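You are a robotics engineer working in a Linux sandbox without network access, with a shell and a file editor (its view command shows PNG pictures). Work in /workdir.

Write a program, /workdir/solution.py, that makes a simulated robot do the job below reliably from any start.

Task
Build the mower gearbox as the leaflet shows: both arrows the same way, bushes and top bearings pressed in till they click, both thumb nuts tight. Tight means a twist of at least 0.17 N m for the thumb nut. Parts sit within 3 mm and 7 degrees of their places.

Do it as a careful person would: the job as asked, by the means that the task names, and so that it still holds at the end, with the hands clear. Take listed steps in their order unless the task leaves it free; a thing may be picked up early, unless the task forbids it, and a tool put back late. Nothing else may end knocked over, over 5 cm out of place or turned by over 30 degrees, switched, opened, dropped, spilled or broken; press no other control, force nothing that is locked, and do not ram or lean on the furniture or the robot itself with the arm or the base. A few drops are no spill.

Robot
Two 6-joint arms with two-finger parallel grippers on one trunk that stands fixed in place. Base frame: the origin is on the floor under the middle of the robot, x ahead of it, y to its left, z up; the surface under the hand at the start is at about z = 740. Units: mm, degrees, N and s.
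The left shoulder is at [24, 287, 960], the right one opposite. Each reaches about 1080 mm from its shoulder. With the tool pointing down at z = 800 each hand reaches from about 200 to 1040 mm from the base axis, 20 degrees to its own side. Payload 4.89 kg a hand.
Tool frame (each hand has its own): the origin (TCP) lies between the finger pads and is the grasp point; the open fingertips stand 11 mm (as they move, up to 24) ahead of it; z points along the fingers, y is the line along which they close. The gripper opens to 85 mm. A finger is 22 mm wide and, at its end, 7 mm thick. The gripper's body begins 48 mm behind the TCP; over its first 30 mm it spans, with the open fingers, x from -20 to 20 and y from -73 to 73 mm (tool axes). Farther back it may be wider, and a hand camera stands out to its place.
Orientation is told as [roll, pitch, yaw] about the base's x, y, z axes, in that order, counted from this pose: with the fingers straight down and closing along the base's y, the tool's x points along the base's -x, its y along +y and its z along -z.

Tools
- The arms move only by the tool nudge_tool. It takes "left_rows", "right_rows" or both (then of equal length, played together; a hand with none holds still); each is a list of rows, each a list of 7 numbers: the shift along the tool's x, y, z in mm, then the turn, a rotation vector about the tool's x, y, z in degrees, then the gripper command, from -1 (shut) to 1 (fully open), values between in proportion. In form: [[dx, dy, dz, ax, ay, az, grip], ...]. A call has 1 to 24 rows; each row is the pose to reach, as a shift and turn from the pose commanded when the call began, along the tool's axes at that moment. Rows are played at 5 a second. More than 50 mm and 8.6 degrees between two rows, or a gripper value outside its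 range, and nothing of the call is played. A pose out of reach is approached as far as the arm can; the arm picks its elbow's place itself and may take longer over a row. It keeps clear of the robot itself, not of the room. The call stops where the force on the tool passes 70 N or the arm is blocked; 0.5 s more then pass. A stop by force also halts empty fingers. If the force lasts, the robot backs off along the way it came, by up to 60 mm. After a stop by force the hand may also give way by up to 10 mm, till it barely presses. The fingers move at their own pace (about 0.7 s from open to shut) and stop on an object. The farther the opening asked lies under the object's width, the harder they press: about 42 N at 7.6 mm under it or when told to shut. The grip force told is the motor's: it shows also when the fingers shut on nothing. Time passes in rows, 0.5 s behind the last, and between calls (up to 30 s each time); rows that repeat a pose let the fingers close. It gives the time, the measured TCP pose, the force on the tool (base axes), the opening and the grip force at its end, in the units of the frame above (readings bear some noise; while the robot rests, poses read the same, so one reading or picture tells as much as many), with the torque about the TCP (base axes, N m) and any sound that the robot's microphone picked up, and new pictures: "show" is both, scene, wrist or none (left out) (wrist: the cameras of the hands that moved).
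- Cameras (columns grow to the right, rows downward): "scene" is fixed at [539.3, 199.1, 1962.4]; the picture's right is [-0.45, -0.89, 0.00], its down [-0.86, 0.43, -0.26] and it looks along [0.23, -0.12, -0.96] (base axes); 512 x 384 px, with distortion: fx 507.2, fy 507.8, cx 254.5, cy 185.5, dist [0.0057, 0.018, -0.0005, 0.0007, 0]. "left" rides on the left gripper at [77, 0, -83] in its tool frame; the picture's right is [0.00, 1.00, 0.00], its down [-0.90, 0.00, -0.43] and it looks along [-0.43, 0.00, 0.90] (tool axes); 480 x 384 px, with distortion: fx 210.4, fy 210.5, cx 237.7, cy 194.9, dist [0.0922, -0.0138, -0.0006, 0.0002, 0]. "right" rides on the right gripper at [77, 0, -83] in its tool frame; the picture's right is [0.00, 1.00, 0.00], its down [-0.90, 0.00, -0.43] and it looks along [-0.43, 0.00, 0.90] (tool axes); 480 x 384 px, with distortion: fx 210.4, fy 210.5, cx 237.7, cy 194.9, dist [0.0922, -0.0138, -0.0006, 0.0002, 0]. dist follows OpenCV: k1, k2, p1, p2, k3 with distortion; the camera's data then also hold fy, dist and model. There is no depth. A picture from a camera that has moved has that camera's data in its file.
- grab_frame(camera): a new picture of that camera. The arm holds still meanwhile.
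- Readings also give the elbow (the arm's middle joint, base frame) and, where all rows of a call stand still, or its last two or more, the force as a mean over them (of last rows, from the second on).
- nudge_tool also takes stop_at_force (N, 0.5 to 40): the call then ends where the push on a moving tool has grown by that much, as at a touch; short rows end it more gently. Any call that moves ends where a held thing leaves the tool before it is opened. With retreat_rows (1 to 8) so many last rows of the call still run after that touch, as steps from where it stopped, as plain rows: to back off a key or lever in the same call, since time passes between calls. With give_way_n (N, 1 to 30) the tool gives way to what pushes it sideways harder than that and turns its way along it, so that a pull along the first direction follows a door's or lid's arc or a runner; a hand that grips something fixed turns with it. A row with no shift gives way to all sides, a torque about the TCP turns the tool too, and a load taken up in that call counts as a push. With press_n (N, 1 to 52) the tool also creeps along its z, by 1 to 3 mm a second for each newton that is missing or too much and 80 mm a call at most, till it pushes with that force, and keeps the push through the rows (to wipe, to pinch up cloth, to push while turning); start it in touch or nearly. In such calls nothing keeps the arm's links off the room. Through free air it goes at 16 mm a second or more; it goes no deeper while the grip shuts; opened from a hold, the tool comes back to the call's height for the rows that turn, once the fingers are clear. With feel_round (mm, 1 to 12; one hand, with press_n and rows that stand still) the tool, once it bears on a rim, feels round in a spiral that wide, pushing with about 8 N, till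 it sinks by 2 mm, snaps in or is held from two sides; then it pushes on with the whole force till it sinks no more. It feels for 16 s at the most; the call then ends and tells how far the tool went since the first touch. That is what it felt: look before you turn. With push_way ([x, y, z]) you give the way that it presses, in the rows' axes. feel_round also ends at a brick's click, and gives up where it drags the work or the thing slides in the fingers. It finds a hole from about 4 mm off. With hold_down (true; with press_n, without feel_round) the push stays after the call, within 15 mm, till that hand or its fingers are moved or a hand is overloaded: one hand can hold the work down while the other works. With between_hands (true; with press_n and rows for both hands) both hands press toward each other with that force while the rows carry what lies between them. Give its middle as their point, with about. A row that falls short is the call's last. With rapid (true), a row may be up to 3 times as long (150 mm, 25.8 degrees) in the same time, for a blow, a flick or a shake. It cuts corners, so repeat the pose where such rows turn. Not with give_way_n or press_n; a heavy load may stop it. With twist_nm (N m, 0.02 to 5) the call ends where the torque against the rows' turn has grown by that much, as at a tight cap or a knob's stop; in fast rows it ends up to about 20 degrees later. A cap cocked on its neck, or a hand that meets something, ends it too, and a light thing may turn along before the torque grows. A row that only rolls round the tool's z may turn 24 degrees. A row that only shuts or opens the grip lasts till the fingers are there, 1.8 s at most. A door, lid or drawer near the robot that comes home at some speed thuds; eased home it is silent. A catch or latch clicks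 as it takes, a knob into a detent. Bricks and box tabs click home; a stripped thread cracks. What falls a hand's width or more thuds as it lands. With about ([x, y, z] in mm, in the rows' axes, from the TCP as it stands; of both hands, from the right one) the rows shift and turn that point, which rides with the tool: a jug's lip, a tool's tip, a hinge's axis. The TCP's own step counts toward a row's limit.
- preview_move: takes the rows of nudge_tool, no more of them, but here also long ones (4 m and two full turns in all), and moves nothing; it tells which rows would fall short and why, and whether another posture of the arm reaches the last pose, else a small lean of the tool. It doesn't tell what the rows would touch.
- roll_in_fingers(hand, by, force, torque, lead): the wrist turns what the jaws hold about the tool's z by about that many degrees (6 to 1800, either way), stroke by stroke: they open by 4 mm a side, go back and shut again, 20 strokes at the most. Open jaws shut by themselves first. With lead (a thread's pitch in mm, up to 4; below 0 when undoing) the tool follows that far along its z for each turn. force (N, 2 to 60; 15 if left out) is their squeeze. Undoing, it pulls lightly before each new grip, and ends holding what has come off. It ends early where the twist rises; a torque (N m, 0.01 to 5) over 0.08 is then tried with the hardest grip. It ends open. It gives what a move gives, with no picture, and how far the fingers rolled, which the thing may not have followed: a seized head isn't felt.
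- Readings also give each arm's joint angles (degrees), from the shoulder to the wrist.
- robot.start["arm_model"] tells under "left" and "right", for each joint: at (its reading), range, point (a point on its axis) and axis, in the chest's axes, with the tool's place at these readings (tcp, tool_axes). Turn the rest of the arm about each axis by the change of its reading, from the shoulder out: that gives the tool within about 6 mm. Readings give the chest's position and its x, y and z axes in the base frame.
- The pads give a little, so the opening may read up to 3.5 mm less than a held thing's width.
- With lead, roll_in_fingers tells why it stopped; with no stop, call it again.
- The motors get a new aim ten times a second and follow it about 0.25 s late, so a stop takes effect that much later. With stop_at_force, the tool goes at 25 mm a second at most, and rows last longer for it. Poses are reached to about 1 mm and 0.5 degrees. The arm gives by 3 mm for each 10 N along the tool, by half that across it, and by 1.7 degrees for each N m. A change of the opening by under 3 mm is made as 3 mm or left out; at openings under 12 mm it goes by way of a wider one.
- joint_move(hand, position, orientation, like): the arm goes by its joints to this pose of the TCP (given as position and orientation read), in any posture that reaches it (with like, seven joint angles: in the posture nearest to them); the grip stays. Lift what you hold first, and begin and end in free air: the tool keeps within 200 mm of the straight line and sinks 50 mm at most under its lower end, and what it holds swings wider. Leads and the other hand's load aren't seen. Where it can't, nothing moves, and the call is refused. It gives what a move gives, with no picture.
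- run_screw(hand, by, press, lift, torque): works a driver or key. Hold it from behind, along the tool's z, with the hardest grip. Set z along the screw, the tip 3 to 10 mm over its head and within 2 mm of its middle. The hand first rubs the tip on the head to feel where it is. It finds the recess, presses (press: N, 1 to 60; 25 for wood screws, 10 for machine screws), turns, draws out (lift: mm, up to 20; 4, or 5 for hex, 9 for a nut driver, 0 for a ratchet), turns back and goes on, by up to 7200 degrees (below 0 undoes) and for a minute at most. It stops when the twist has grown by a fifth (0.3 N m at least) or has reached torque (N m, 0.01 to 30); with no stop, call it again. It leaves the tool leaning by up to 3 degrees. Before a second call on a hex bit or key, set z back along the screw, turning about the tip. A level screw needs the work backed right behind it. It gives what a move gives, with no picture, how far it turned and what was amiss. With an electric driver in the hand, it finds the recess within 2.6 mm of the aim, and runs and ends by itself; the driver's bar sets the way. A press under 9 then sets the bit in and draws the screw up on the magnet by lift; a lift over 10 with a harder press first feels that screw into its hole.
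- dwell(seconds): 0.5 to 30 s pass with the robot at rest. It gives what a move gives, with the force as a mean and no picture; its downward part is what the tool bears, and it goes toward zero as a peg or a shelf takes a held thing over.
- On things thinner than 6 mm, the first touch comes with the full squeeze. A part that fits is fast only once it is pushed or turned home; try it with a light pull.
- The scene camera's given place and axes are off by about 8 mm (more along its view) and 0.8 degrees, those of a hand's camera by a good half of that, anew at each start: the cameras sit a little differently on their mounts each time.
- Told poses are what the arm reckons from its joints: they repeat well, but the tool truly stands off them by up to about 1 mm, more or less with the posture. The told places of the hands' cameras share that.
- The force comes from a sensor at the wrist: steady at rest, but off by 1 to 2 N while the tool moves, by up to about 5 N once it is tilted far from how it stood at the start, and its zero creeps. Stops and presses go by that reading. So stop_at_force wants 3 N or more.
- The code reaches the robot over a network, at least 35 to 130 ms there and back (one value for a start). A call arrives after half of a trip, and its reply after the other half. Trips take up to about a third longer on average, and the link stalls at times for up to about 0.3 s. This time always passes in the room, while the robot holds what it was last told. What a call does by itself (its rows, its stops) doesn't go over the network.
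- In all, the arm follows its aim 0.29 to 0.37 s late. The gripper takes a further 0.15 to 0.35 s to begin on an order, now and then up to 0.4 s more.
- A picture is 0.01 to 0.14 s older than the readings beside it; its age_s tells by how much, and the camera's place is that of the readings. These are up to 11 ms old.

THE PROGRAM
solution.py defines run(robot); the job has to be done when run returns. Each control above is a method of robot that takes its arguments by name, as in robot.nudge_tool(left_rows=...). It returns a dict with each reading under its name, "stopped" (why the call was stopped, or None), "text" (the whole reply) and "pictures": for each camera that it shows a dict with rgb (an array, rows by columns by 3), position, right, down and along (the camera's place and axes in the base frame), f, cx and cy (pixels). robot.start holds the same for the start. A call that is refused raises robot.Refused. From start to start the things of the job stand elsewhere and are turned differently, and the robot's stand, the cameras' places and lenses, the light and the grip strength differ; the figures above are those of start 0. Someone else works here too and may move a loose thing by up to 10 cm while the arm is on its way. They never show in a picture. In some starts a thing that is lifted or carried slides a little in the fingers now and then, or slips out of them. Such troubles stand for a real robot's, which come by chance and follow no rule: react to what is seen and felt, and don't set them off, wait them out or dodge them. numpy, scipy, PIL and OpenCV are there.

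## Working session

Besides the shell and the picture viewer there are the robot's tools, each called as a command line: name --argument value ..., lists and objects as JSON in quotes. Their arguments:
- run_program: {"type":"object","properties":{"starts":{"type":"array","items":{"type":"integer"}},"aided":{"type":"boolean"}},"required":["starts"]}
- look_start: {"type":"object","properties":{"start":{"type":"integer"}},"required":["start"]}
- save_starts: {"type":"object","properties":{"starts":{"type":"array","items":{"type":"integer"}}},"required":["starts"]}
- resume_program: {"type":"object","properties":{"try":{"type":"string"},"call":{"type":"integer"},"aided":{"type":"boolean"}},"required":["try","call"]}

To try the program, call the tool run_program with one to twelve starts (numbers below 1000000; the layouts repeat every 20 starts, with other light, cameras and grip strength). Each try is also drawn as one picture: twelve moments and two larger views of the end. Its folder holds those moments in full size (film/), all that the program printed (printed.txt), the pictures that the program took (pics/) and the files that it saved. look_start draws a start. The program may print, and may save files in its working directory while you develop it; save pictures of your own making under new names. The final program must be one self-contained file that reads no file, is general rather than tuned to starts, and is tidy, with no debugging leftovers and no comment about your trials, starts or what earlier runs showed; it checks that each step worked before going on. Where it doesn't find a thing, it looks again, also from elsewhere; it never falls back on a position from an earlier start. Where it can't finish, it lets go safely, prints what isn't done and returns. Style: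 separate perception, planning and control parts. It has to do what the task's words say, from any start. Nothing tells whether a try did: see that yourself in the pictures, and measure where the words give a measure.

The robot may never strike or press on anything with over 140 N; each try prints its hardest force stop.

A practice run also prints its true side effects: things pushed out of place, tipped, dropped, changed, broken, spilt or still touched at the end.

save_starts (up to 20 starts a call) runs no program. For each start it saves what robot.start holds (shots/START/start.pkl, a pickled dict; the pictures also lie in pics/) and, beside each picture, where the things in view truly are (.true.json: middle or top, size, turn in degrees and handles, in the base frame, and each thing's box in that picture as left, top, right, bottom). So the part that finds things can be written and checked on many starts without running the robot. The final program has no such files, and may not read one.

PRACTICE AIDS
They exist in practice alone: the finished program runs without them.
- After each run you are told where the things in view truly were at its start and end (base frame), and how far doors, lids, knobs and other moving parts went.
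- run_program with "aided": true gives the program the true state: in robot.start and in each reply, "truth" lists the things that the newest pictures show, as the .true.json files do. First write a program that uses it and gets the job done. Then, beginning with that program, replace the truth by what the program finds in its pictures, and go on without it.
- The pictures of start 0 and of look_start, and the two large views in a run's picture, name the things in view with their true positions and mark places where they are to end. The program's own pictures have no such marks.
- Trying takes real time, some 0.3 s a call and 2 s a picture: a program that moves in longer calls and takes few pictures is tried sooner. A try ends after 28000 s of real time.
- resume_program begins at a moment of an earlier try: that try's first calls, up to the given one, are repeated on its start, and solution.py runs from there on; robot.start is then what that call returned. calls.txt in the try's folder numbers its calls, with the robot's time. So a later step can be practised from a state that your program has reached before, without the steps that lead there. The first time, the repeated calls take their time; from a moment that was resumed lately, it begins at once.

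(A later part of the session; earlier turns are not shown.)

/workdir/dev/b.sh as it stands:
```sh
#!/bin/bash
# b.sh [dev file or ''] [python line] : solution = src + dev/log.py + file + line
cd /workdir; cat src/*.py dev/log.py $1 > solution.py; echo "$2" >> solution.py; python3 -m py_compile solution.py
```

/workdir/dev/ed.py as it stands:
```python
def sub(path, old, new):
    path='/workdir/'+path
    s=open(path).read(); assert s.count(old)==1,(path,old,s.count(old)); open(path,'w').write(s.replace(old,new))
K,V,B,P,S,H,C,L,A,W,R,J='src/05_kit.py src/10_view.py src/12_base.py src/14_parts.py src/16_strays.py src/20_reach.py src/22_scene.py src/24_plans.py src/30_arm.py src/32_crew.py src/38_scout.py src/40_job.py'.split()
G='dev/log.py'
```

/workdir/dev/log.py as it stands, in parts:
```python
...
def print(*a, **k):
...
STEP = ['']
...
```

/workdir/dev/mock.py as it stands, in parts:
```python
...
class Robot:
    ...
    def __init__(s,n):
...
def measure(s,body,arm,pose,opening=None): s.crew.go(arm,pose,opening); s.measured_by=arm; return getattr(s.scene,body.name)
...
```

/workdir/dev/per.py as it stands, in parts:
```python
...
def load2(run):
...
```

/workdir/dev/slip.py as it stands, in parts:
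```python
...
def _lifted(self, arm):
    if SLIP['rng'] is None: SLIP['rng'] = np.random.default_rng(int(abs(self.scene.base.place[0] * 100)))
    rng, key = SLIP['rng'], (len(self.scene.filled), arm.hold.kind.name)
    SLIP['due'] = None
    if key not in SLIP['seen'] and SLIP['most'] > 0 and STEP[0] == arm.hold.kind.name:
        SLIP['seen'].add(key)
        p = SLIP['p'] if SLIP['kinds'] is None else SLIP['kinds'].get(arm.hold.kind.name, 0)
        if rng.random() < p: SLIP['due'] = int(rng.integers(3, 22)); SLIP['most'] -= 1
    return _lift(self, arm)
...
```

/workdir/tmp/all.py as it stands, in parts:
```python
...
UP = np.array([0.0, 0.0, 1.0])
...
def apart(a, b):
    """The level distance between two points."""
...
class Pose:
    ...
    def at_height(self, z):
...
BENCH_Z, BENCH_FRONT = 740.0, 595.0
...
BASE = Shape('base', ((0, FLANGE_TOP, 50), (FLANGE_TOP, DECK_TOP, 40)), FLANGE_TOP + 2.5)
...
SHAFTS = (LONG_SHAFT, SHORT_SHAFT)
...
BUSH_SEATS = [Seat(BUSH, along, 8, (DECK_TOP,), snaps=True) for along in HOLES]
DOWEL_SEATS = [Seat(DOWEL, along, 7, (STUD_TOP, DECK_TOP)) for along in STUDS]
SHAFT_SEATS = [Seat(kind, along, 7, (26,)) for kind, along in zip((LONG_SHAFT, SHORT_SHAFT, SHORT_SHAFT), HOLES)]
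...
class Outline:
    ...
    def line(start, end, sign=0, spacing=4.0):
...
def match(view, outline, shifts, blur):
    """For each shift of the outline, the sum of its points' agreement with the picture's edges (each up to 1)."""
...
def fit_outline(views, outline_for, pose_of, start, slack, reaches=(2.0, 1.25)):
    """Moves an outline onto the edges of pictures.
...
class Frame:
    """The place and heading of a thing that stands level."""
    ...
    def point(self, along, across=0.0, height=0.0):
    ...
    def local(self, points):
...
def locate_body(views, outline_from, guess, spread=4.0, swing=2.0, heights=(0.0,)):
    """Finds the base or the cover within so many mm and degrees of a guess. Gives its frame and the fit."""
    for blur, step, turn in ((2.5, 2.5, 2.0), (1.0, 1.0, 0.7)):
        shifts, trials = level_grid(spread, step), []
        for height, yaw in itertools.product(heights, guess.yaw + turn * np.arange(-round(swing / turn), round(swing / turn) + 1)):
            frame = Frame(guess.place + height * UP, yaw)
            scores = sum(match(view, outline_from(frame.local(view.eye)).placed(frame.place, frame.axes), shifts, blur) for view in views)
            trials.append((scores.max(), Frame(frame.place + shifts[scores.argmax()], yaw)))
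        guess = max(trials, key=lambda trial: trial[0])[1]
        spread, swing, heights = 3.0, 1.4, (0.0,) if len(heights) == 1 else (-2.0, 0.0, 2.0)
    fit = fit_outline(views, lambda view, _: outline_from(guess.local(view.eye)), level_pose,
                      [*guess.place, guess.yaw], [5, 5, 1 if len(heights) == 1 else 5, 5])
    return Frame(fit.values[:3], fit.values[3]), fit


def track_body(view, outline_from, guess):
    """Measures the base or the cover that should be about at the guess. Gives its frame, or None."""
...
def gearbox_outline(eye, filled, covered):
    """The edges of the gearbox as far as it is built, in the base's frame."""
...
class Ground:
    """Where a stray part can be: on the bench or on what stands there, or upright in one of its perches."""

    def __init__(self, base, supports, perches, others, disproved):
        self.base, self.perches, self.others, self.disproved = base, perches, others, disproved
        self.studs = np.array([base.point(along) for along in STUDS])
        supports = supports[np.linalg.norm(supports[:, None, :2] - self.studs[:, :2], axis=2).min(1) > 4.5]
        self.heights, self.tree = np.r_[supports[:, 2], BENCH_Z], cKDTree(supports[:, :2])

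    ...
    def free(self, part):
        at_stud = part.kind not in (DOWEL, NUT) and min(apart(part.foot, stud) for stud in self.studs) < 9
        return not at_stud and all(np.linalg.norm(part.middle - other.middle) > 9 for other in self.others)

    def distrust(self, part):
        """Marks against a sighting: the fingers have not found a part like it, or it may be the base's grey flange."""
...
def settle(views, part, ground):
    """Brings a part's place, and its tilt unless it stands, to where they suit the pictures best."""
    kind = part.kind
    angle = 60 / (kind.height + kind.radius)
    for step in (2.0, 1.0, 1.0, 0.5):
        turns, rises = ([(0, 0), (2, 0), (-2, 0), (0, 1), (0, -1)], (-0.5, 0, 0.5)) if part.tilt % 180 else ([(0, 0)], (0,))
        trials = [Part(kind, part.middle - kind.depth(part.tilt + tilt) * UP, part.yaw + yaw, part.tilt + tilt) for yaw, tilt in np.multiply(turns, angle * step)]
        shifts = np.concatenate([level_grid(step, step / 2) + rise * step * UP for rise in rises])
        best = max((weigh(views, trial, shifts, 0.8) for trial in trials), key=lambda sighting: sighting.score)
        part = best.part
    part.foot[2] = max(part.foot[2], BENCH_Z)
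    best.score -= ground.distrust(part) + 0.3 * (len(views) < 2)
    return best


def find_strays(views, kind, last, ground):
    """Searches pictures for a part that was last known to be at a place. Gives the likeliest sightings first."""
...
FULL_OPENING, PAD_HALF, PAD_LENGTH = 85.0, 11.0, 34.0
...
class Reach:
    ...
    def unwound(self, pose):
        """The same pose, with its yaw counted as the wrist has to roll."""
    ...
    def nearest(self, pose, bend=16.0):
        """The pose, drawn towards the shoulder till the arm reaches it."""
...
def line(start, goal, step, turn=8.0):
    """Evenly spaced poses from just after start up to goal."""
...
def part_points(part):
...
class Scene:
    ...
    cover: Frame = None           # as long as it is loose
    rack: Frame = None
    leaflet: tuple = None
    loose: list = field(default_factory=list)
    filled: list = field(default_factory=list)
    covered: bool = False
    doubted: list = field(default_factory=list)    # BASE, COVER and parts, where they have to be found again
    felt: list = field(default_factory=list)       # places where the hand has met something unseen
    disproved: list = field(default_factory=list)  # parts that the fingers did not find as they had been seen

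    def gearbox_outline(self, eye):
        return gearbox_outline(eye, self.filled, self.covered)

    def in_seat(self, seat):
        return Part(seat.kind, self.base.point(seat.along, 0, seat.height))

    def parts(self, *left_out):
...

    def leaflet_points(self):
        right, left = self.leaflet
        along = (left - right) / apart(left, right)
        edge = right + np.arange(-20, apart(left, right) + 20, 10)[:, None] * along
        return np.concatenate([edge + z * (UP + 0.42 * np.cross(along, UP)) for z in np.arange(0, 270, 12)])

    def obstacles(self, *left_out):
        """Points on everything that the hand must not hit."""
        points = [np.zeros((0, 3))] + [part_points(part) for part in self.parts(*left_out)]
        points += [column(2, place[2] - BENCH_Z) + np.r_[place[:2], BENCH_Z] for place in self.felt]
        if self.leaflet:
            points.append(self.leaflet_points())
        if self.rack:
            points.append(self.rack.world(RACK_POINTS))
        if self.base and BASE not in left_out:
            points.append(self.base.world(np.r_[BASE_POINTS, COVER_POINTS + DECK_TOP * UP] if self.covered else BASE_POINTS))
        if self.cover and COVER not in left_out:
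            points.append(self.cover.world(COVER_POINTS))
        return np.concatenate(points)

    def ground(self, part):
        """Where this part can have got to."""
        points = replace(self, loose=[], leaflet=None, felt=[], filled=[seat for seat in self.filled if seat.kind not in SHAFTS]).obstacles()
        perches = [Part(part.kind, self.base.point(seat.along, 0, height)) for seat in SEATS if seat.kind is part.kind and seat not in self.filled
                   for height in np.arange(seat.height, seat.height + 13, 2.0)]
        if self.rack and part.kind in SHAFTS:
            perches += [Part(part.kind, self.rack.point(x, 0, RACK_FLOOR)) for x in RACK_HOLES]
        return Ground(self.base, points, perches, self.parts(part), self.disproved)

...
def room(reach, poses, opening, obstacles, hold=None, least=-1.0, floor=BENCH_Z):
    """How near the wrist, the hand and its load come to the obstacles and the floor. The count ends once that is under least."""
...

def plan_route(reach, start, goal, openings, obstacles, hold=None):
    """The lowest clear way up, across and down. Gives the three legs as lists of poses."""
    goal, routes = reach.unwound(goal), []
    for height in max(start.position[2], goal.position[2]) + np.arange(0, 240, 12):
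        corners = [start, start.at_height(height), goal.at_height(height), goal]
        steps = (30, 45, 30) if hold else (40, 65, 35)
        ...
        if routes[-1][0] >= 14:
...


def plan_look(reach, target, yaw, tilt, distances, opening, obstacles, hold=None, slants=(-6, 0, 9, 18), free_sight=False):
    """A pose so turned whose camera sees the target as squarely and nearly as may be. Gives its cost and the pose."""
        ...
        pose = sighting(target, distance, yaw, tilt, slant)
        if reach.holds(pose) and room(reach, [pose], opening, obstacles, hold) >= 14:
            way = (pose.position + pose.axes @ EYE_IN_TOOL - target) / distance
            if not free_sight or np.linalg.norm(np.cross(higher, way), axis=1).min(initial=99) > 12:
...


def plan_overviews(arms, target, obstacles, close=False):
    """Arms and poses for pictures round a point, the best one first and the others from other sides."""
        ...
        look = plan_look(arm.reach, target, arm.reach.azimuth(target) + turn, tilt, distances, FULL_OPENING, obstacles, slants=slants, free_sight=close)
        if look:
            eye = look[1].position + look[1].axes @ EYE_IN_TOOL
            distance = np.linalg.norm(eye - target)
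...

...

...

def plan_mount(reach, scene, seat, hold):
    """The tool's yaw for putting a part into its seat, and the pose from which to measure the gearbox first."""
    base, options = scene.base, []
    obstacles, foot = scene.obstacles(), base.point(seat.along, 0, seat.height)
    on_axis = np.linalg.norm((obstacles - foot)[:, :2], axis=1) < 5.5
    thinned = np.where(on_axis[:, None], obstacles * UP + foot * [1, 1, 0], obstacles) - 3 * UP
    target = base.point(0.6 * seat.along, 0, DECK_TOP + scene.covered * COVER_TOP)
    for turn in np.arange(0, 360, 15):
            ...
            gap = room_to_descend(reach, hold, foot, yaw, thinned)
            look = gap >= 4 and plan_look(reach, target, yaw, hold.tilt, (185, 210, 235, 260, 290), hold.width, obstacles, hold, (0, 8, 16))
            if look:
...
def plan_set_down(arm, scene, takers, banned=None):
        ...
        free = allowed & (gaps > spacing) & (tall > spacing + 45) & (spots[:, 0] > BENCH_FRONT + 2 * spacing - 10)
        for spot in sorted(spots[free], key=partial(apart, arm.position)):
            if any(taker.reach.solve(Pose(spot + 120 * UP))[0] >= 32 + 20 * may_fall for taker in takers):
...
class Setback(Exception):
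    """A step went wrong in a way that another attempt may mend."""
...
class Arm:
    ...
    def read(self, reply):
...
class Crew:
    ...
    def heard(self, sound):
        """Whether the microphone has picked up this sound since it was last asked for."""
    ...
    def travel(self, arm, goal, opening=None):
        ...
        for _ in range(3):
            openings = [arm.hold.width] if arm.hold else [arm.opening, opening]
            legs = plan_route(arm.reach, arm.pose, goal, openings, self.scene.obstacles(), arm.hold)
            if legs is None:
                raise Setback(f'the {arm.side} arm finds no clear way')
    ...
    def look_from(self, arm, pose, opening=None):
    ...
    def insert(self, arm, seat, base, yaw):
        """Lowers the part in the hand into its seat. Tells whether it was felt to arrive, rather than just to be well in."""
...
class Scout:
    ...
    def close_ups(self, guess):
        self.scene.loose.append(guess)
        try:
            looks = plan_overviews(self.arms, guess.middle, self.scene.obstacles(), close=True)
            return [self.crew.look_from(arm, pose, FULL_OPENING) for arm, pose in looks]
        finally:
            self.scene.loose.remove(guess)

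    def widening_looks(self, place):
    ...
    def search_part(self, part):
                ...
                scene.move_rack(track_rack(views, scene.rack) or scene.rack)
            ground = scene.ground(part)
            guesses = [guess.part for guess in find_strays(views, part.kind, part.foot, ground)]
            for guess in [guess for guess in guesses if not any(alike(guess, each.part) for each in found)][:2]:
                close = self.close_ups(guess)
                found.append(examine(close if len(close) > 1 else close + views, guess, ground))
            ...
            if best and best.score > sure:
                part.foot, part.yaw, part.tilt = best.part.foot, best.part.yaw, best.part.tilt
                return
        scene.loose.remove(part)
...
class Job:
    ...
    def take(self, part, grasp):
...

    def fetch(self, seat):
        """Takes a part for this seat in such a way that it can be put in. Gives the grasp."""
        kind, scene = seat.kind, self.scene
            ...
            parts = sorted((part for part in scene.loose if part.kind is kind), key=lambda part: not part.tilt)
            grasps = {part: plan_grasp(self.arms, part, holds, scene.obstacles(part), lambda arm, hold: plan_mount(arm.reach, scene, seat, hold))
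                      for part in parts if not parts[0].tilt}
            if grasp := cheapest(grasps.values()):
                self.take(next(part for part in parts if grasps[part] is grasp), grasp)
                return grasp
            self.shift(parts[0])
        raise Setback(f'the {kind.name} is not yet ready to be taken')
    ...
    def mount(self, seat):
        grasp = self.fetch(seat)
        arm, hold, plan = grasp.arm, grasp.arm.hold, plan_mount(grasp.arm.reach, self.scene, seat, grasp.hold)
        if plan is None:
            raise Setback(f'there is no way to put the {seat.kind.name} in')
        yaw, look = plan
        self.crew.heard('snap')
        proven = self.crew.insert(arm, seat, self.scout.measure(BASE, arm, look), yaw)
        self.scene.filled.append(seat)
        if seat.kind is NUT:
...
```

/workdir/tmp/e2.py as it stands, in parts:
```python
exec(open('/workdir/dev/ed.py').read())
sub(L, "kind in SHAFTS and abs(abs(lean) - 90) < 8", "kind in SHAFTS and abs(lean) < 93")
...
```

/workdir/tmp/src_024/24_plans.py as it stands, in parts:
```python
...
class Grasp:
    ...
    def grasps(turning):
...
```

```bash
cd /workdir; for s in 2 5 7; do grep -m1 noted runs/025_start$s/notes.txt | grep -o "leaflet.*)) " | cut -c1-120; done; awk -F'[][ ]' '$2>=545 && $2<=670' runs/025_start7/notes.txt | cut -c1-250 | head -30
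```

```text
leaflet (array([1082., -232.,  740.]), array([1067.,  188.,  740.])) 
leaflet (array([1067., -310.,  740.]), array([1046.,  107.,  740.])) 
leaflet (array([1016.,  -61.,  740.]), array([1085.,  335.,  740.])) 
[547 1387]   picked right top bearing yaw -43 tilt 0 lean 0 w 24.5 [-0.2  0.1  1. ] tips 8.2
[549 1393]    !! right nudge_tool [667.9, 149.4, 915.9] [-0.2, -0.1, 0.5] 31.2 ['thud, thud, thud']  []
[550 1395] FORCED SLIP top bearing foot [667.63 149.41 884.1 ] w 0.0
[553 1399] PRINT top bearing: the top bearing has slipped out of the fingers
[560 1410]   strays top bearing 3 last [667.75 149.52 740.  ] [('top bearing [626.2 153.2 740. ] yaw 0 tilt 180', 0.16, 0.72)]
[566 1437]   examined 3 top bearing [623.8 152.2 740. ] yaw -13 tilt 67 0.22 0.65 truth ([869.0, -117.0, 748.0], 0)
[616 1506]   strays top bearing 24 last [667.75 149.52 740.  ] [('top bearing [1027.   -10.   740.3] yaw 168 tilt 85', 0.49, 1.07), ('top bearing [1055.2  147.2  741.4] yaw 346 tilt 96', 0.45, 1.01), ('top bearing [1032.2   17.   741.5] yaw 178 tilt 
[622 1540]   examined 3 top bearing [1027.2   -9.   740. ] yaw 171 tilt 80 0.52 1.07 truth ([939.0, 20.0, 748.0], 0)
[625 1545]   locate top bearing [939.88  20.53 740.  ] moved [ 0.65 -0.39  0.  ]
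[628 1551]   picked left top bearing yaw 119 tilt -19 lean 0 w 24.7 [-0.2 -0.7  0.4] tips 8.2
[632 1560]   lowered 0.1 end -3.5 yaw 109 F [-0.8 -0.8  0.1] w 24.7
[634 1562]   set down [885. 126. 740.] 109 -19
[634 1562] PRINT top bearing: there is no way to take the top bearing
[641 1576]   strays top bearing 3 last [1027.25   -9.    740.  ] [('top bearing [1041.8   69.   740. ] yaw 162 tilt 82', 0.57, 1.11), ('top bearing [1031.    8.  740.] yaw 162 tilt 82', 0.53, 1.07), ('top bearing [1059.2  161.   740. ] yaw 164 tilt 8
[647 1604]   examined 3 top bearing [1042.2   68.2  740. ] yaw 351 tilt 94 0.56 1.04 truth ([885.0, 126.0, 748.0], 0)
[654 1622]   examined 3 top bearing [1030.     7.5  740. ] yaw 171 tilt 80 0.52 1.07 truth ([885.0, 126.0, 748.0], 0)
[654 1622] PRINT top bearing: there is no way to take the top bearing
[660 1636]   strays top bearing 3 last [1030.     7.5  740. ] [('top bearing [1042.    68.5  740. ] yaw 160 tilt 82', 0.55, 1.08), ('top bearing [1059.5  160.2  740. ] yaw 164 tilt 83', 0.58, 1.11), ('top bearing [1033.5   21.5  740. ] yaw 162 tilt 8
[666 1666]   examined 3 top bearing [1042.2   68.2  740. ] yaw 348 tilt 94 0.57 1.05 truth ([885.0, 126.0, 748.0], 0)
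```

```bash
cd /workdir; cat > tmp/e3.py <<'EOF'
exec(open('/workdir/dev/ed.py').read())
# direct fit first
sub(B, '''        spread, swing, heights = 3.0, 1.4, (0.0,) if len(heights) == 1 else (-2.0, 0.0, 2.0)
    fit = fit_outline(views, lambda view, _: outline_from(guess.local(view.eye)), level_pose,
                      [*guess.place, guess.yaw], [5, 5, 1 if len(heights) == 1 else 5, 5])
    return Frame(fit.values[:3], fit.values[3]), fit
''', '''        spread, swing, heights = min(spread, 3.0), min(swing, 1.4), (0.0,) if len(heights) == 1 else (-2.0, 0.0, 2.0)
    fit = fit_outline(views, lambda view, _: outline_from(guess.local(view.eye)), level_pose,
                      [*guess.place, guess.yaw], [5, 5, 1 if len(heights) == 1 else 5, 5])
    return Frame(fit.values[:3], fit.values[3]), fit
''')
# leaflet
sub(S, '''    def __init__(self, base, supports, perches, others, disproved):
        self.base, self.perches, self.others, self.disproved = base, perches, others, disproved
''', '''    def __init__(self, base, supports, leaflet, perches, others, disproved):
        self.base, self.leaflet, self.perches, self.others, self.disproved = base, leaflet, perches, others, disproved
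''')
sub(S, '''        return not at_stud and all(''', '''        at_leaflet = np.linalg.norm((self.leaflet - part.foot)[:, :2], axis=1).min(initial=99) < 15
        return not (at_stud or at_leaflet) and all(''')
sub(S, '''    best.score -= ground.distrust(part) + 0.3 * (len(views) < 2)''', '''    best.score -= ground.distrust(part) + 0.3 * (len(views) < 2) + 0.5 * (not ground.free(part))''')
sub(C, '''    def leaflet_points(self):
        right, left''', '''    def leaflet_points(self):
        if not self.leaflet:
            return np.zeros((0, 3))
        right, left''')
sub(C, '''        points = [np.zeros((0, 3))] + [part_points(part) for part in self.parts(*left_out)]''', '''        points = [self.leaflet_points()] + [part_points(part) for part in self.parts(*left_out) + self.suspected]''')
sub(C, '''        if self.leaflet:
            points.append(self.leaflet_points())
''', '')
sub(C, '''    disproved: list =''', '''    suspected: list = field(default_factory=list)  # the places where a part that is searched for may be
    disproved: list =''')
sub(C, "replace(self, loose=[], leaflet=None, felt=[], filled", "replace(self, loose=[], suspected=[], leaflet=None, felt=[], filled")
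sub(C, "Ground(self.base, points, perches,", "Ground(self.base, points, self.leaflet_points(), perches,")
sub(R, '''        self.scene.loose.append(guess)
        try:
            looks = plan_overviews(self.arms, guess.middle, self.scene.obstacles(), close=True)
            return [self.crew.look_from(arm, pose, FULL_OPENING) for arm, pose in looks]
        finally:
            self.scene.loose.remove(guess)
''', '''        looks = plan_overviews(self.arms, guess.middle, self.scene.obstacles(), close=True)
        return [self.crew.look_from(arm, pose, FULL_OPENING) for arm, pose in looks]
''')
sub(R, '''            ground = scene.ground(part)
            guesses = [guess.part for guess in find_strays(views, part.kind, part.foot, ground)]
''', '''            ground = scene.ground(part)
            guesses = [guess.part for guess in find_strays(views, part.kind, part.foot, ground)]
            scene.suspected = guesses[:4] + ground.perches * (part.kind in SHAFTS)
''')
sub(R, '''                part.foot, part.yaw, part.tilt = best.part.foot, best.part.yaw, best.part.tilt
''', '''                part.foot, part.yaw, part.tilt, scene.suspected = best.part.foot, best.part.yaw, best.part.tilt, []
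''')
sub(L, '''        if look:
            eye = look[1].position''', '''        if look and look[1].position[2] > BENCH_Z + 55:
            eye = look[1].position''')
# carrying
s = open(L).read()
a, b = s.index('def plan_route('), s.index('def plan_look(')
s = s[:a] + '''def plan_route(reach, start, goal, openings, obstacles):
    """The lowest clear way up, across and down for an empty hand. Gives the three legs as lists of poses, or None."""
    goal, routes = reach.unwound(goal), []
    for height in max(start.position[2], goal.position[2]) + np.arange(0, 240, 12):
        corners = [start, start.at_height(height), goal.at_height(height), goal]
        legs = [[reach.nearest(pose) for pose in line(a, b, step, 19)] for a, b, step in zip(corners, corners[1:], (40, 65, 35))]
        poses = [start] + sum(legs, [])
        aside = [pose for a, b in zip(poses, poses[1:]) for pose in line(a, b, 12, 7)
                 if all(apart(pose.position, end.position) + abs(pose.yaw - end.yaw) + abs(pose.tilt - end.tilt) > 3 for end in (start, goal))]
        routes.append((room(reach, aside, openings, obstacles, least=6), legs))
        if routes[-1][0] >= 14:
            break
    gap, legs = max(routes, key=lambda route: route[0])
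    return legs if gap >= 6 else None


def plan_carry(reach, start, goal, hold, obstacles):
    """Like plan_route, for a loaded hand. The way is slow and keeps low, so that a part that slips out stays on the bench."""
    goal, levels = reach.unwound(goal), min(start.position[2], goal.position[2]) + np.arange(0, 300, 10)
    track = [start] + line(start, goal.at_height(start.position[2]), 18, 10)
    needed = np.array([next((z for z in levels if room(reach, [reach.nearest(pose.at_height(z))], hold.width, obstacles, hold, floor=BENCH_Z + 18) >= 14), np.nan)
                       for pose in track])
    needed[[0, -1]] = np.maximum(needed[[0, -1]], [start.position[2], goal.position[2]])
    if np.isnan(needed).any():
        return None
    steps = np.abs(np.subtract.outer(*2 * [np.arange(len(track))]))
    across = [pose.at_height(z) for pose, z in zip(track, (needed - 22 * np.maximum(steps - 1, 0)).max(1))]
    return [[reach.nearest(pose) for pose in leg] for leg in (line(start, across[0], 20), across[1:], line(across[-1], goal, 20))]


''' + s[b:]
open(L, 'w').write(s)
sub(W, '''            openings = [arm.hold.width] if arm.hold else [arm.opening, opening]
            legs = plan_route(arm.reach, arm.pose, goal, openings, self.scene.obstacles(), arm.hold)
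''', '''            plan, load = (plan_carry, arm.hold) if arm.hold else (plan_route, [arm.opening, opening])
            legs = plan(arm.reach, arm.pose, goal, load, self.scene.obstacles())
''')
# looks are made with an empty hand
sub(L, "def plan_look(reach, target, yaw, tilt, distances, opening, obstacles, hold=None, slants", "def plan_look(reach, target, yaw, tilt, distances, opening, obstacles, slants")
sub(L, "room(reach, [pose], opening, obstacles, hold) >= 14:\n            way", "room(reach, [pose], opening, obstacles) >= 14:\n            way")
sub(L, "(185, 210, 235, 260, 290), hold.width, obstacles, hold, (0, 8, 16))", "(185, 210, 235, 260, 290), hold.opening, obstacles, (0, 8, 16))")
sub(L, "key=partial(apart, arm.position)):", "key=lambda spot: apart(spot, arm.position) + 1.5 * max(BENCH_FRONT + 120 - spot[0], 0)):")
sub(J, '''    def fetch(self, seat):
        """Takes a part for this seat in such a way that it can be put in. Gives the grasp."""''', '''    def choose(self, seat):
        """A part for this seat and a grasp with which it can be put in. If there is none, parts are moved or stood up first."""''')
sub(J, '''                self.take(next(part for part in parts if grasps[part] is grasp), grasp)
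                return grasp
''', '''                return next(part for part in parts if grasps[part] is grasp), grasp
''')
sub(J, '''        grasp = self.fetch(seat)
        arm, hold, plan = grasp.arm, grasp.arm.hold, plan_mount(grasp.arm.reach, self.scene, seat, grasp.hold)
        if plan is None:
            raise Setback(f'there is no way to put the {seat.kind.name} in')
        yaw, look = plan
        self.crew.heard('snap')
        proven = self.crew.insert(arm, seat, self.scout.measure(BASE, arm, look), yaw)
''', '''        part, grasp = self.choose(seat)
        arm, hold = grasp.arm, grasp.hold
        yaw, look = plan_mount(arm.reach, self.scene, seat, hold, part)
        base = self.scout.measure(BASE, arm, look, hold.opening)
        self.take(part, grasp)
        self.crew.heard('snap')
        proven = self.crew.insert(arm, seat, base, yaw)
''')
sub(J, "lambda arm, hold: plan_mount(arm.reach, scene, seat, hold))", "lambda arm, hold: plan_mount(arm.reach, scene, seat, hold, part))")
sub(L, '''def plan_mount(reach, scene, seat, hold):''', '''def plan_mount(reach, scene, seat, hold, part):''')
sub(L, '''    obstacles, foot = scene.obstacles(), base.point(seat.along, 0, seat.height)
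    on_axis = np.linalg.norm((obstacles - foot)[:, :2], axis=1) < 5.5
    thinned = np.where(on_axis[:, None], obstacles * UP + foot * [1, 1, 0], obstacles) - 3 * UP
''', '''    obstacles, others, foot = scene.obstacles(), scene.obstacles(part), base.point(seat.along, 0, seat.height)
    on_axis = np.linalg.norm((others - foot)[:, :2], axis=1) < 5.5
    thinned = np.where(on_axis[:, None], others * UP + foot * [1, 1, 0], others) - 3 * UP
''')
EOF
python3 tmp/e3.py; python3 dev/mock.py 0 3 7 | cut -c1-250; cat > tmp/x.py <<'EOF'
exec(open('/workdir/dev/per.py').read())
V,c=load2('025_start2')
filled=BUSH_SEATS+DOWEL_SEATS+SHAFT_SEATS
fr=Frame(np.array([784.56,-62.72,740]),238.98)
for call in (650,683,716):
    v=[v for v in V if v.call==call][0]
    print(locate_body([v],lambda e:gearbox_outline(e,filled,False),fr,1.,.5), track_body(v,lambda e:gearbox_outline(e,filled,False),fr))
EOF
python3 tmp/x.py
```

```text
== 0 The gearbox is built.
   l22/-10* l23* r80[-140   80] r22 r22 l22 l12 l12/-10 l10 l10 l10 l18 l22 l22 l22 r42 r23 l23 l24 r24 r24 r22 clock 987 cpu 12
== 3 The gearbox is built.
   r22* r12* r22* r24* l80[-70  20] l22 l22 l22/-19 l12 l12 l10 l10/-10 l10/-10 l18 l22 l22 l22 r42 r23 r23 r24 r24 r24 r22 clock 975 cpu 17
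== 7 The gearbox is built.
   l80[-20   0] l22 l22 l22/-10 l12 l12 l10 l10 l10 l18 l22 l22 l22 r42/-16 r23 l23 r24 r24 r24 r22 clock 933 cpu 13
(Frame(place=array([785.03, -62.97, 740.12]), yaw=np.float64(239.06648827692408)), Fit(values=array([785.03, -62.97, 740.12, 239.07]), share=np.float64(0.5793103448275863), count=168, doubt=array([0.04, 0.05, 0.13, 0.04]))) Frame(place=array([785.03, -62.97, 740.  ]), yaw=np.float64(239.06648827692408))
(Frame(place=array([784.87, -62.97, 740.13]), yaw=np.float64(239.08373243932297)), Fit(values=array([784.87, -62.97, 740.13, 239.08]), share=np.float64(0.603448275862069), count=175, doubt=array([0.04, 0.05, 0.13, 0.04]))) Frame(place=array([784.87, -62.97, 740.  ]), yaw=np.float64(239.08373243932297))
(Frame(place=array([784.8 , -62.79, 739.93]), yaw=np.float64(239.04608442819577)), Fit(values=array([784.8 , -62.79, 739.93, 239.05]), share=np.float64(0.6348122866894198), count=186, doubt=array([0.04, 0.04, 0.13, 0.04]))) Frame(place=array([784.8 , -62.79, 740.  ]), yaw=np.float64(239.04608442819577))
```

```bash
cd /workdir; cat > tmp/x.py <<'EOF'
import glob,re,collections,numpy as np
d=collections.defaultdict(list)
for f in sorted(glob.glob('/workdir/runs/02[345]*/notes.txt')):
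    step=None; best={}
    for l in open(f):
        m=re.match(r'\[(\d+) \d+\] STEP (.*) cpu',l)
        if m: step=m[2]
        m=re.match(r'\[(\d+) \d+\]   body .*moved \[(.*?)\] (\S+) (\S+) (\d+)',l)
        if m:
            k=(int(m[1]),step); v=(float(m[4]),int(m[5]),np.hypot(*np.array(m[2].split(),float)[:2]))
            best[k]=max(best.get(k,v),v)
    for (c,s),v in best.items(): d[s].append((v[0],v[1],round(v[2],1),f.split('/')[3][2:],c))
for s,v in d.items(): print(s,len(v),np.median([x[0] for x in v]),[(x[0],x[1],float(x[2]),x[3],x[4]) for x in sorted(v)[:3]])
EOF
python3 tmp/x.py
```

```text
base 34 0.945 [(0.84, 146, 0.5, '3_start5', 94), (0.85, 145, 5.7, '3_start5', 102), (0.86, 150, 0.6, '4_start5', 94)]
bush 43 0.84 [(0.68, 180, 0.4, '5_start2', 377), (0.71, 147, 0.1, '3_start5', 111), (0.72, 149, 0.0, '4_start5', 111)]
dowel 23 0.73 [(0.64, 221, 2.1, '5_start1', 246), (0.65, 222, 2.3, '3_start1', 227), (0.66, 234, 0.3, '5_start2', 462)]
long shaft 11 0.69 [(0.65, 230, 0.5, '5_start2', 477), (0.66, 219, 0.4, '3_start0', 256), (0.68, 268, 2.5, '5_start1', 262)]
short shaft 26 0.72 [(0.23, 75, 34.2, '5_start2', 602), (0.23, 78, 25.3, '5_start2', 578), (0.43, 49, 59.9, '5_start5', 455)]
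spacer 12 0.665 [(0.39, 112, 4.0, '5_start2', 650), (0.41, 119, 3.7, '5_start2', 683), (0.63, 186, 0.2, '5_start2', 716)]
large gear 8 0.655 [(0.62, 166, 1.0, '3_start0', 337), (0.62, 170, 0.2, '5_start2', 731), (0.63, 169, 0.7, '5_start0', 503)]
double gear 7 0.67 [(0.61, 152, 0.6, '5_start0', 517), (0.65, 160, 0.4, '5_start2', 770), (0.66, 165, 0.5, '5_start7', 442)]
small gear 6 0.73 [(0.61, 106, 1.1, '5_start7', 457), (0.68, 114, 0.7, '5_start0', 589), (0.71, 124, 0.3, '3_start6', 403)]
cover 14 0.86 [(0.72, 123, 1.1, '5_start0', 599), (0.72, 219, 0.8, '5_start7', 467), (0.75, 141, 1.8, '5_start1', 420)]
thumb nut 12 0.77 [(0.71, 222, 0.5, '5_start1', 498), (0.75, 115, 0.8, '3_start6', 437), (0.75, 230, 0.3, '5_start7', 525)]
top bearing 15 0.77 [(0.69, 151, 0.4, '3_start6', 489), (0.7, 246, 0.4, '5_start0', 721), (0.72, 157, 0.6, '5_start1', 601)]
pulley 5 0.8 [(0.74, 276, 0.2, '3_start4', 512), (0.75, 205, 0.3, '3_start6', 562), (0.8, 222, 2.2, '5_start1', 716)]
```

```bash
cd /workdir; sed -i 's/rng.integers(3, 22)/rng.integers(3, 36)/' dev/slip.py; dev/b.sh dev/slip.py "SLIP['p']=0.12"; mkdir -p tmp/src_026; cp src/*.py tmp/src_026/; free -m
```

```text
               total        used        free      shared  buff/cache   available
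Mem:            3984         378        3372          13         470        3606
Swap:              0           0           0
```

run_program --starts '[8,9,10,11,12,13]' --aided true

```text
start 8: the program ran to its end; ended at 1833 s after 835 calls; force stops 0; side effects: none; picture: runs/026_start8/film.png
truly, at the start (base frame, mm): gearbox base middle [822.0, 45.0, 783.0], turned -87.0 degrees; long shaft middle [886.0, 313.0, 793.0], turned -111.0 degrees; short shaft middle [872.0, 275.0, 783.0], turned -111.0 degrees; short shaft middle [857.0, 238.0, 783.0], turned -111.0 degrees; gear spacer middle [982.0, 274.0, 746.0], turned 105.0 degrees; large gear middle [927.0, 438.0, 752.0], turned 180.0 degrees; double gear middle [664.0, 446.0, 756.0], turned 87.0 degrees; small gear middle [710.0, 339.0, 750.0], turned -174.0 degrees; gearbox cover middle [940.0, -306.0, 768.0], turned -68.0 degrees; hollow dowel middle [683.0, 287.0, 751.0], turned 48.0 degrees; hollow dowel middle [801.0, 210.0, 751.0], turned -11.0 degrees; belt pulley middle [647.0, -140.0, 751.0], turned -31.0 degrees; bronze bush middle [715.0, 171.0, 749.0], turned 176.0 degrees; bronze bush middle [966.0, -8.0, 749.0], turned -173.0 degrees; bronze bush middle [651.0, 226.0, 749.0], turned -121.0 degrees; top bearing middle [728.0, 4.0, 748.0], turned -150.0 degrees
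truly, at the end (base frame, mm): gearbox base middle [774.0, 22.0, 783.0], turned -87.0 degrees; gearbox cover middle [774.0, 21.0, 786.0], turned -86.0 degrees; belt pulley middle [771.0, 70.0, 835.0], turned -66.0 degrees; top bearing middle [776.0, -16.0, 815.0], turned 120.0 degrees; top bearing middle [774.0, 27.0, 815.0], turned 99.0 degrees; thumb nut middle [768.0, 113.0, 821.0], turned 6.0 degrees; thumb nut middle [779.0, -70.0, 821.0], turned -114.0 degrees
bush: something stands in the way of the bush
dowel: the dowel has slipped out of the fingers
dowel: the dowel has slipped out of the fingers
dowel: the fingers did not find the dowel
pulley: the pulley has slipped out of the fingers
The gearbox is built.
clock 1832.7 cpu 138

start 9: the program ran to its end; ended at 1439 s after 559 calls; force stops 0; side effects: none; picture: runs/026_start9/film.png
truly, at the start (base frame, mm): gearbox base middle [819.0, -157.0, 783.0], turned -176.0 degrees; long shaft middle [824.0, 90.0, 793.0], turned -71.0 degrees; short shaft middle [837.0, 53.0, 783.0], turned -71.0 degrees; short shaft middle [850.0, 15.0, 783.0], turned -71.0 degrees; gear spacer middle [740.0, 33.0, 746.0], turned -143.0 degrees; large gear middle [936.0, 138.0, 752.0], turned -86.0 degrees; double gear middle [636.0, 257.0, 756.0], turned -78.0 degrees; small gear middle [726.0, 150.0, 750.0], turned -110.0 degrees; gearbox cover middle [967.0, -412.0, 768.0], turned -78.0 degrees; hollow dowel middle [729.0, -247.0, 751.0], turned 97.0 degrees; hollow dowel middle [891.0, -42.0, 751.0], turned 167.0 degrees; belt pulley middle [689.0, -333.0, 751.0], turned -68.0 degrees; bronze bush middle [703.0, -42.0, 749.0], turned -90.0 degrees; bronze bush middle [835.0, 169.0,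 749.0], turned 41.0 degrees; bronze bush middle [711.0, 348.0, 749.0], turned -84.0 degrees; top bearing middle [982.0, -65.0, 748.0], turned -145.0 degrees
truly, at the end (base frame, mm): gearbox base middle [819.0, -157.0, 783.0], turned -176.0 degrees; large gear middle [782.0, -159.0, 778.0], turned 5.0 degrees; gearbox cover middle [819.0, -157.0, 786.0], turned -176.0 degrees; belt pulley middle [867.0, -154.0, 835.0], turned 91.0 degrees; top bearing middle [782.0, -160.0, 815.0], turned 174.0 degrees; top bearing middle [825.0, -157.0, 815.0], turned 1.0 degrees; thumb nut middle [727.0, -163.0, 821.0], turned -94.0 degrees; thumb nut middle [911.0, -150.0, 821.0], turned -151.0 degrees
bush: the bush has slipped out of the fingers
The gearbox is built.
clock 1438.7 cpu 107

start 10: the program ran to its end; ended at 1226 s after 517 calls; force stops 0; side effects: none; picture: runs/026_start10/film.png
truly, at the start (base frame, mm): gearbox base middle [832.0, 83.0, 783.0], turned -87.0 degrees; long shaft middle [902.0, 388.0, 793.0], turned -91.0 degrees; short shaft middle [901.0, 348.0, 783.0], turned -91.0 degrees; short shaft middle [900.0, 308.0, 783.0], turned -91.0 degrees; gear spacer middle [612.0, 300.0, 746.0], turned -76.0 degrees; large gear middle [958.0, 191.0, 752.0], turned 13.0 degrees; double gear middle [719.0, 453.0, 756.0], turned 115.0 degrees; small gear middle [726.0, 564.0, 750.0], turned -42.0 degrees; gearbox cover middle [948.0, -2.0, 768.0], turned 92.0 degrees; hollow dowel middle [714.0, 73.0, 751.0], turned 18.0 degrees; belt pulley middle [664.0, -239.0, 751.0], turned -113.0 degrees; bronze bush middle [652.0, 263.0, 749.0], turned 130.0 degrees; bronze bush middle [646.0, 149.0, 749.0], turned -34.0 degrees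; bronze bush middle [718.0, 33.0, 749.0], turned -178.0 degrees; top bearing middle [655.0, -158.0, 748.0], turned -174.0 degrees; top bearing middle [948.0, -364.0, 748.0], turned 176.0 degrees
truly, at the end (base frame, mm): gearbox base middle [760.0, 40.0, 783.0], turned -87.0 degrees; long shaft middle [902.0, 388.0, 793.0], turned -91.0 degrees; short shaft middle [901.0, 348.0, 783.0], turned -91.0 degrees; short shaft middle [900.0, 308.0, 783.0], turned -91.0 degrees; gear spacer middle [612.0, 300.0, 746.0], turned -76.0 degrees; large gear middle [958.0, 191.0, 752.0], turned 13.0 degrees; double gear middle [719.0, 453.0, 756.0], turned 115.0 degrees; small gear middle [726.0, 564.0, 750.0], turned -42.0 degrees; gearbox cover middle [948.0, -2.0, 768.0], turned 92.0 degrees; hollow dowel middle [858.0, 481.0, 751.0], turned -83.0 degrees; hollow dowel middle [669.0, 90.0, 751.0], turned 16.0 degrees; belt pulley middle [664.0, -239.0, 751.0], turned -113.0 degrees; bronze bush middle [717.0, 199.0, 749.0], turned -15.0 degrees; bronze bush middle [757.0, 89.0, 758.0], turned 105.0 degrees; bronze bush middle [850.0, 142.0, 749.0], turned -162.0 degrees; top bearing middle [655.0, -158.0, 748.0], turned -174.0 degrees
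bush: the bush has slipped out of the fingers
bush: the bush did not click
bush: the bush did not click
bush: the bush did not click
bush: the bush did not click
bush: the bush does not go into its place
bush: the bush does not go into its place
bush: the bush does not go into its place
bush: the bush does not go into its place
bush: the bush does not go into its place
bush: the bush does not go into its place
bush: the bush does not go into its place
Stopped at the bush: it went wrong too often. Not done: bush, bush, bush, dowel, dowel, long shaft, short shaft, short shaft, spacer, large gear, double gear, small gear, check of the bushes, cover, thumb nut, thumb nut, top bearing, top bearing, top bearing, pulley.
clock 1226.3 cpu 180

start 11: the program ran to its end; ended at 1315 s after 542 calls; force stops 0; side effects: none; picture: runs/026_start11/film.png
truly, at the start (base frame, mm): gearbox base middle [718.0, 4.0, 783.0], turned 173.0 degrees; long shaft middle [852.0, 286.0, 793.0], turned -130.0 degrees; short shaft middle [826.0, 255.0, 783.0], turned -130.0 degrees; short shaft middle [800.0, 225.0, 783.0], turned -130.0 degrees; gear spacer middle [805.0, 384.0, 746.0], turned 41.0 degrees; large gear middle [750.0, 125.0, 752.0], turned 31.0 degrees; double gear middle [854.0, 130.0, 756.0], turned 168.0 degrees; small gear middle [698.0, 277.0, 750.0], turned 143.0 degrees; gearbox cover middle [909.0, -395.0, 768.0], turned 110.0 degrees; hollow dowel middle [950.0, 273.0, 751.0], turned 53.0 degrees; hollow dowel middle [770.0, -104.0, 751.0], turned -180.0 degrees; belt pulley middle [661.0, -504.0, 751.0], turned 7.0 degrees; bronze bush middle [678.0, 117.0, 749.0], turned -25.0 degrees; bronze bush middle [911.0, -34.0, 749.0],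 turned -103.0 degrees; bronze bush middle [811.0, 444.0, 749.0], turned -151.0 degrees; top bearing middle [673.0, -335.0, 748.0], turned 45.0 degrees
truly, at the end (base frame, mm): gearbox base middle [718.0, 5.0, 783.0], turned 173.0 degrees; small gear middle [767.0, -1.0, 788.0], turned 162.0 degrees; gearbox cover middle [718.0, 5.0, 786.0], turned 174.0 degrees; belt pulley middle [767.0, 0.0, 835.0], turned 6.0 degrees; top bearing middle [681.0, 9.0, 815.0], turned 43.0 degrees; top bearing middle [724.0, 5.0, 815.0], turned -175.0 degrees; thumb nut middle [627.0, 15.0, 821.0], turned 168.0 degrees; thumb nut middle [810.0, -6.0, 821.0], turned 66.0 degrees; shaft rack middle [826.0, 255.0, 754.0], turned -130.0 degrees
bush: the bush has slipped out of the fingers
The gearbox is built.
clock 1315.4 cpu 67

start 12: the program ran to its end; ended at 1328 s after 525 calls; force stops 0; side effects: none; picture: runs/026_start12/film.png
truly, at the start (base frame, mm): gearbox base middle [912.0, -39.0, 783.0], turned -41.0 degrees; long shaft middle [921.0, 330.0, 793.0], turned -62.0 degrees; short shaft middle [940.0, 295.0, 783.0], turned -62.0 degrees; short shaft middle [958.0, 259.0, 783.0], turned -62.0 degrees; gear spacer middle [643.0, 419.0, 746.0], turned 99.0 degrees; large gear middle [821.0, 359.0, 752.0], turned 38.0 degrees; double gear middle [654.0, 103.0, 756.0], turned -164.0 degrees; small gear middle [734.0, 375.0, 750.0], turned -105.0 degrees; gearbox cover middle [940.0, -348.0, 768.0], turned 126.0 degrees; hollow dowel middle [770.0, 166.0, 751.0], turned -114.0 degrees; hollow dowel middle [764.0, 252.0, 751.0], turned 133.0 degrees; belt pulley middle [749.0, -490.0, 751.0], turned 171.0 degrees; bronze bush middle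 [732.0, -38.0, 749.0], turned 95.0 degrees; bronze bush middle [812.0, 190.0, 749.0], turned 7.0 degrees; bronze bush middle [715.0, 225.0, 749.0], turned -89.0 degrees; top bearing middle [658.0, -128.0, 748.0], turned 59.0 degrees
truly, at the end (base frame, mm): gearbox base middle [768.0, 45.0, 783.0], turned -41.0 degrees; large gear middle [796.0, 21.0, 778.0], turned 35.0 degrees; small gear middle [731.0, 77.0, 788.0], turned -112.0 degrees; gearbox cover middle [768.0, 45.0, 786.0], turned -40.0 degrees; belt pulley middle [731.0, 77.0, 835.0], turned 177.0 degrees; bronze bush middle [796.0, 21.0, 757.0], turned 78.0 degrees; top bearing middle [796.0, 21.0, 815.0], turned 64.0 degrees; top bearing middle [764.0, 49.0, 815.0], turned -138.0 degrees; thumb nut middle [837.0, -15.0, 821.0], turned 171.0 degrees; thumb nut middle [698.0, 105.0, 821.0], turned -27.0 degrees
short shaft: the short shaft has slipped out of the fingers
thumb nut: the thumb nut has slipped out of the fingers
The gearbox is built.
clock 1328.2 cpu 90

start 13: the program ran to its end; ended at 1644 s after 641 calls; force stops 0; side effects: none; picture: runs/026_start13/film.png
truly, at the start (base frame, mm): gearbox base middle [760.0, -94.0, 783.0], turned 88.0 degrees; long shaft middle [874.0, 190.0, 793.0], turned -110.0 degrees; short shaft middle [861.0, 152.0, 783.0], turned -110.0 degrees; short shaft middle [847.0, 115.0, 783.0], turned -110.0 degrees; gear spacer middle [632.0, 384.0, 746.0], turned 59.0 degrees; large gear middle [747.0, 87.0, 752.0], turned -157.0 degrees; double gear middle [759.0, 326.0, 756.0], turned -38.0 degrees; small gear middle [849.0, 363.0, 750.0], turned 46.0 degrees; gearbox cover middle [922.0, -415.0, 768.0], turned 26.0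 degrees; hollow dowel middle [937.0, 304.0, 751.0], turned -145.0 degrees; hollow dowel middle [1007.0, -43.0, 751.0], turned 27.0 degrees; belt pulley middle [683.0, -473.0, 751.0], turned -61.0 degrees; bronze bush middle [942.0, 223.0, 749.0], turned -152.0 degrees; bronze bush middle [659.0, 321.0, 749.0], turned -118.0 degrees; bronze bush middle [1001.0, 78.0, 749.0], turned -61.0 degrees; top bearing middle [891.0, -143.0, 748.0], turned -124.0 degrees
truly, at the end (base frame, mm): gearbox base middle [712.0, -84.0, 783.0], turned 87.0 degrees; small gear middle [710.0, -133.0, 788.0], turned 59.0 degrees; gearbox cover middle [712.0, -84.0, 786.0], turned 88.0 degrees; belt pulley middle [711.0, -132.0, 835.0], turned -57.0 degrees; top bearing middle [712.0, -90.0, 815.0], turned -77.0 degrees; top bearing middle [714.0, -47.0, 815.0], turned 152.0 degrees; thumb nut middle [716.0, 8.0, 821.0], turned -101.0 degrees; thumb nut middle [708.0, -176.0, 821.0], turned 107.0 degrees
bush: the bush has slipped out of the fingers
dowel: the dowel has slipped out of the fingers
The gearbox is built.
clock 1643.6 cpu 101
```

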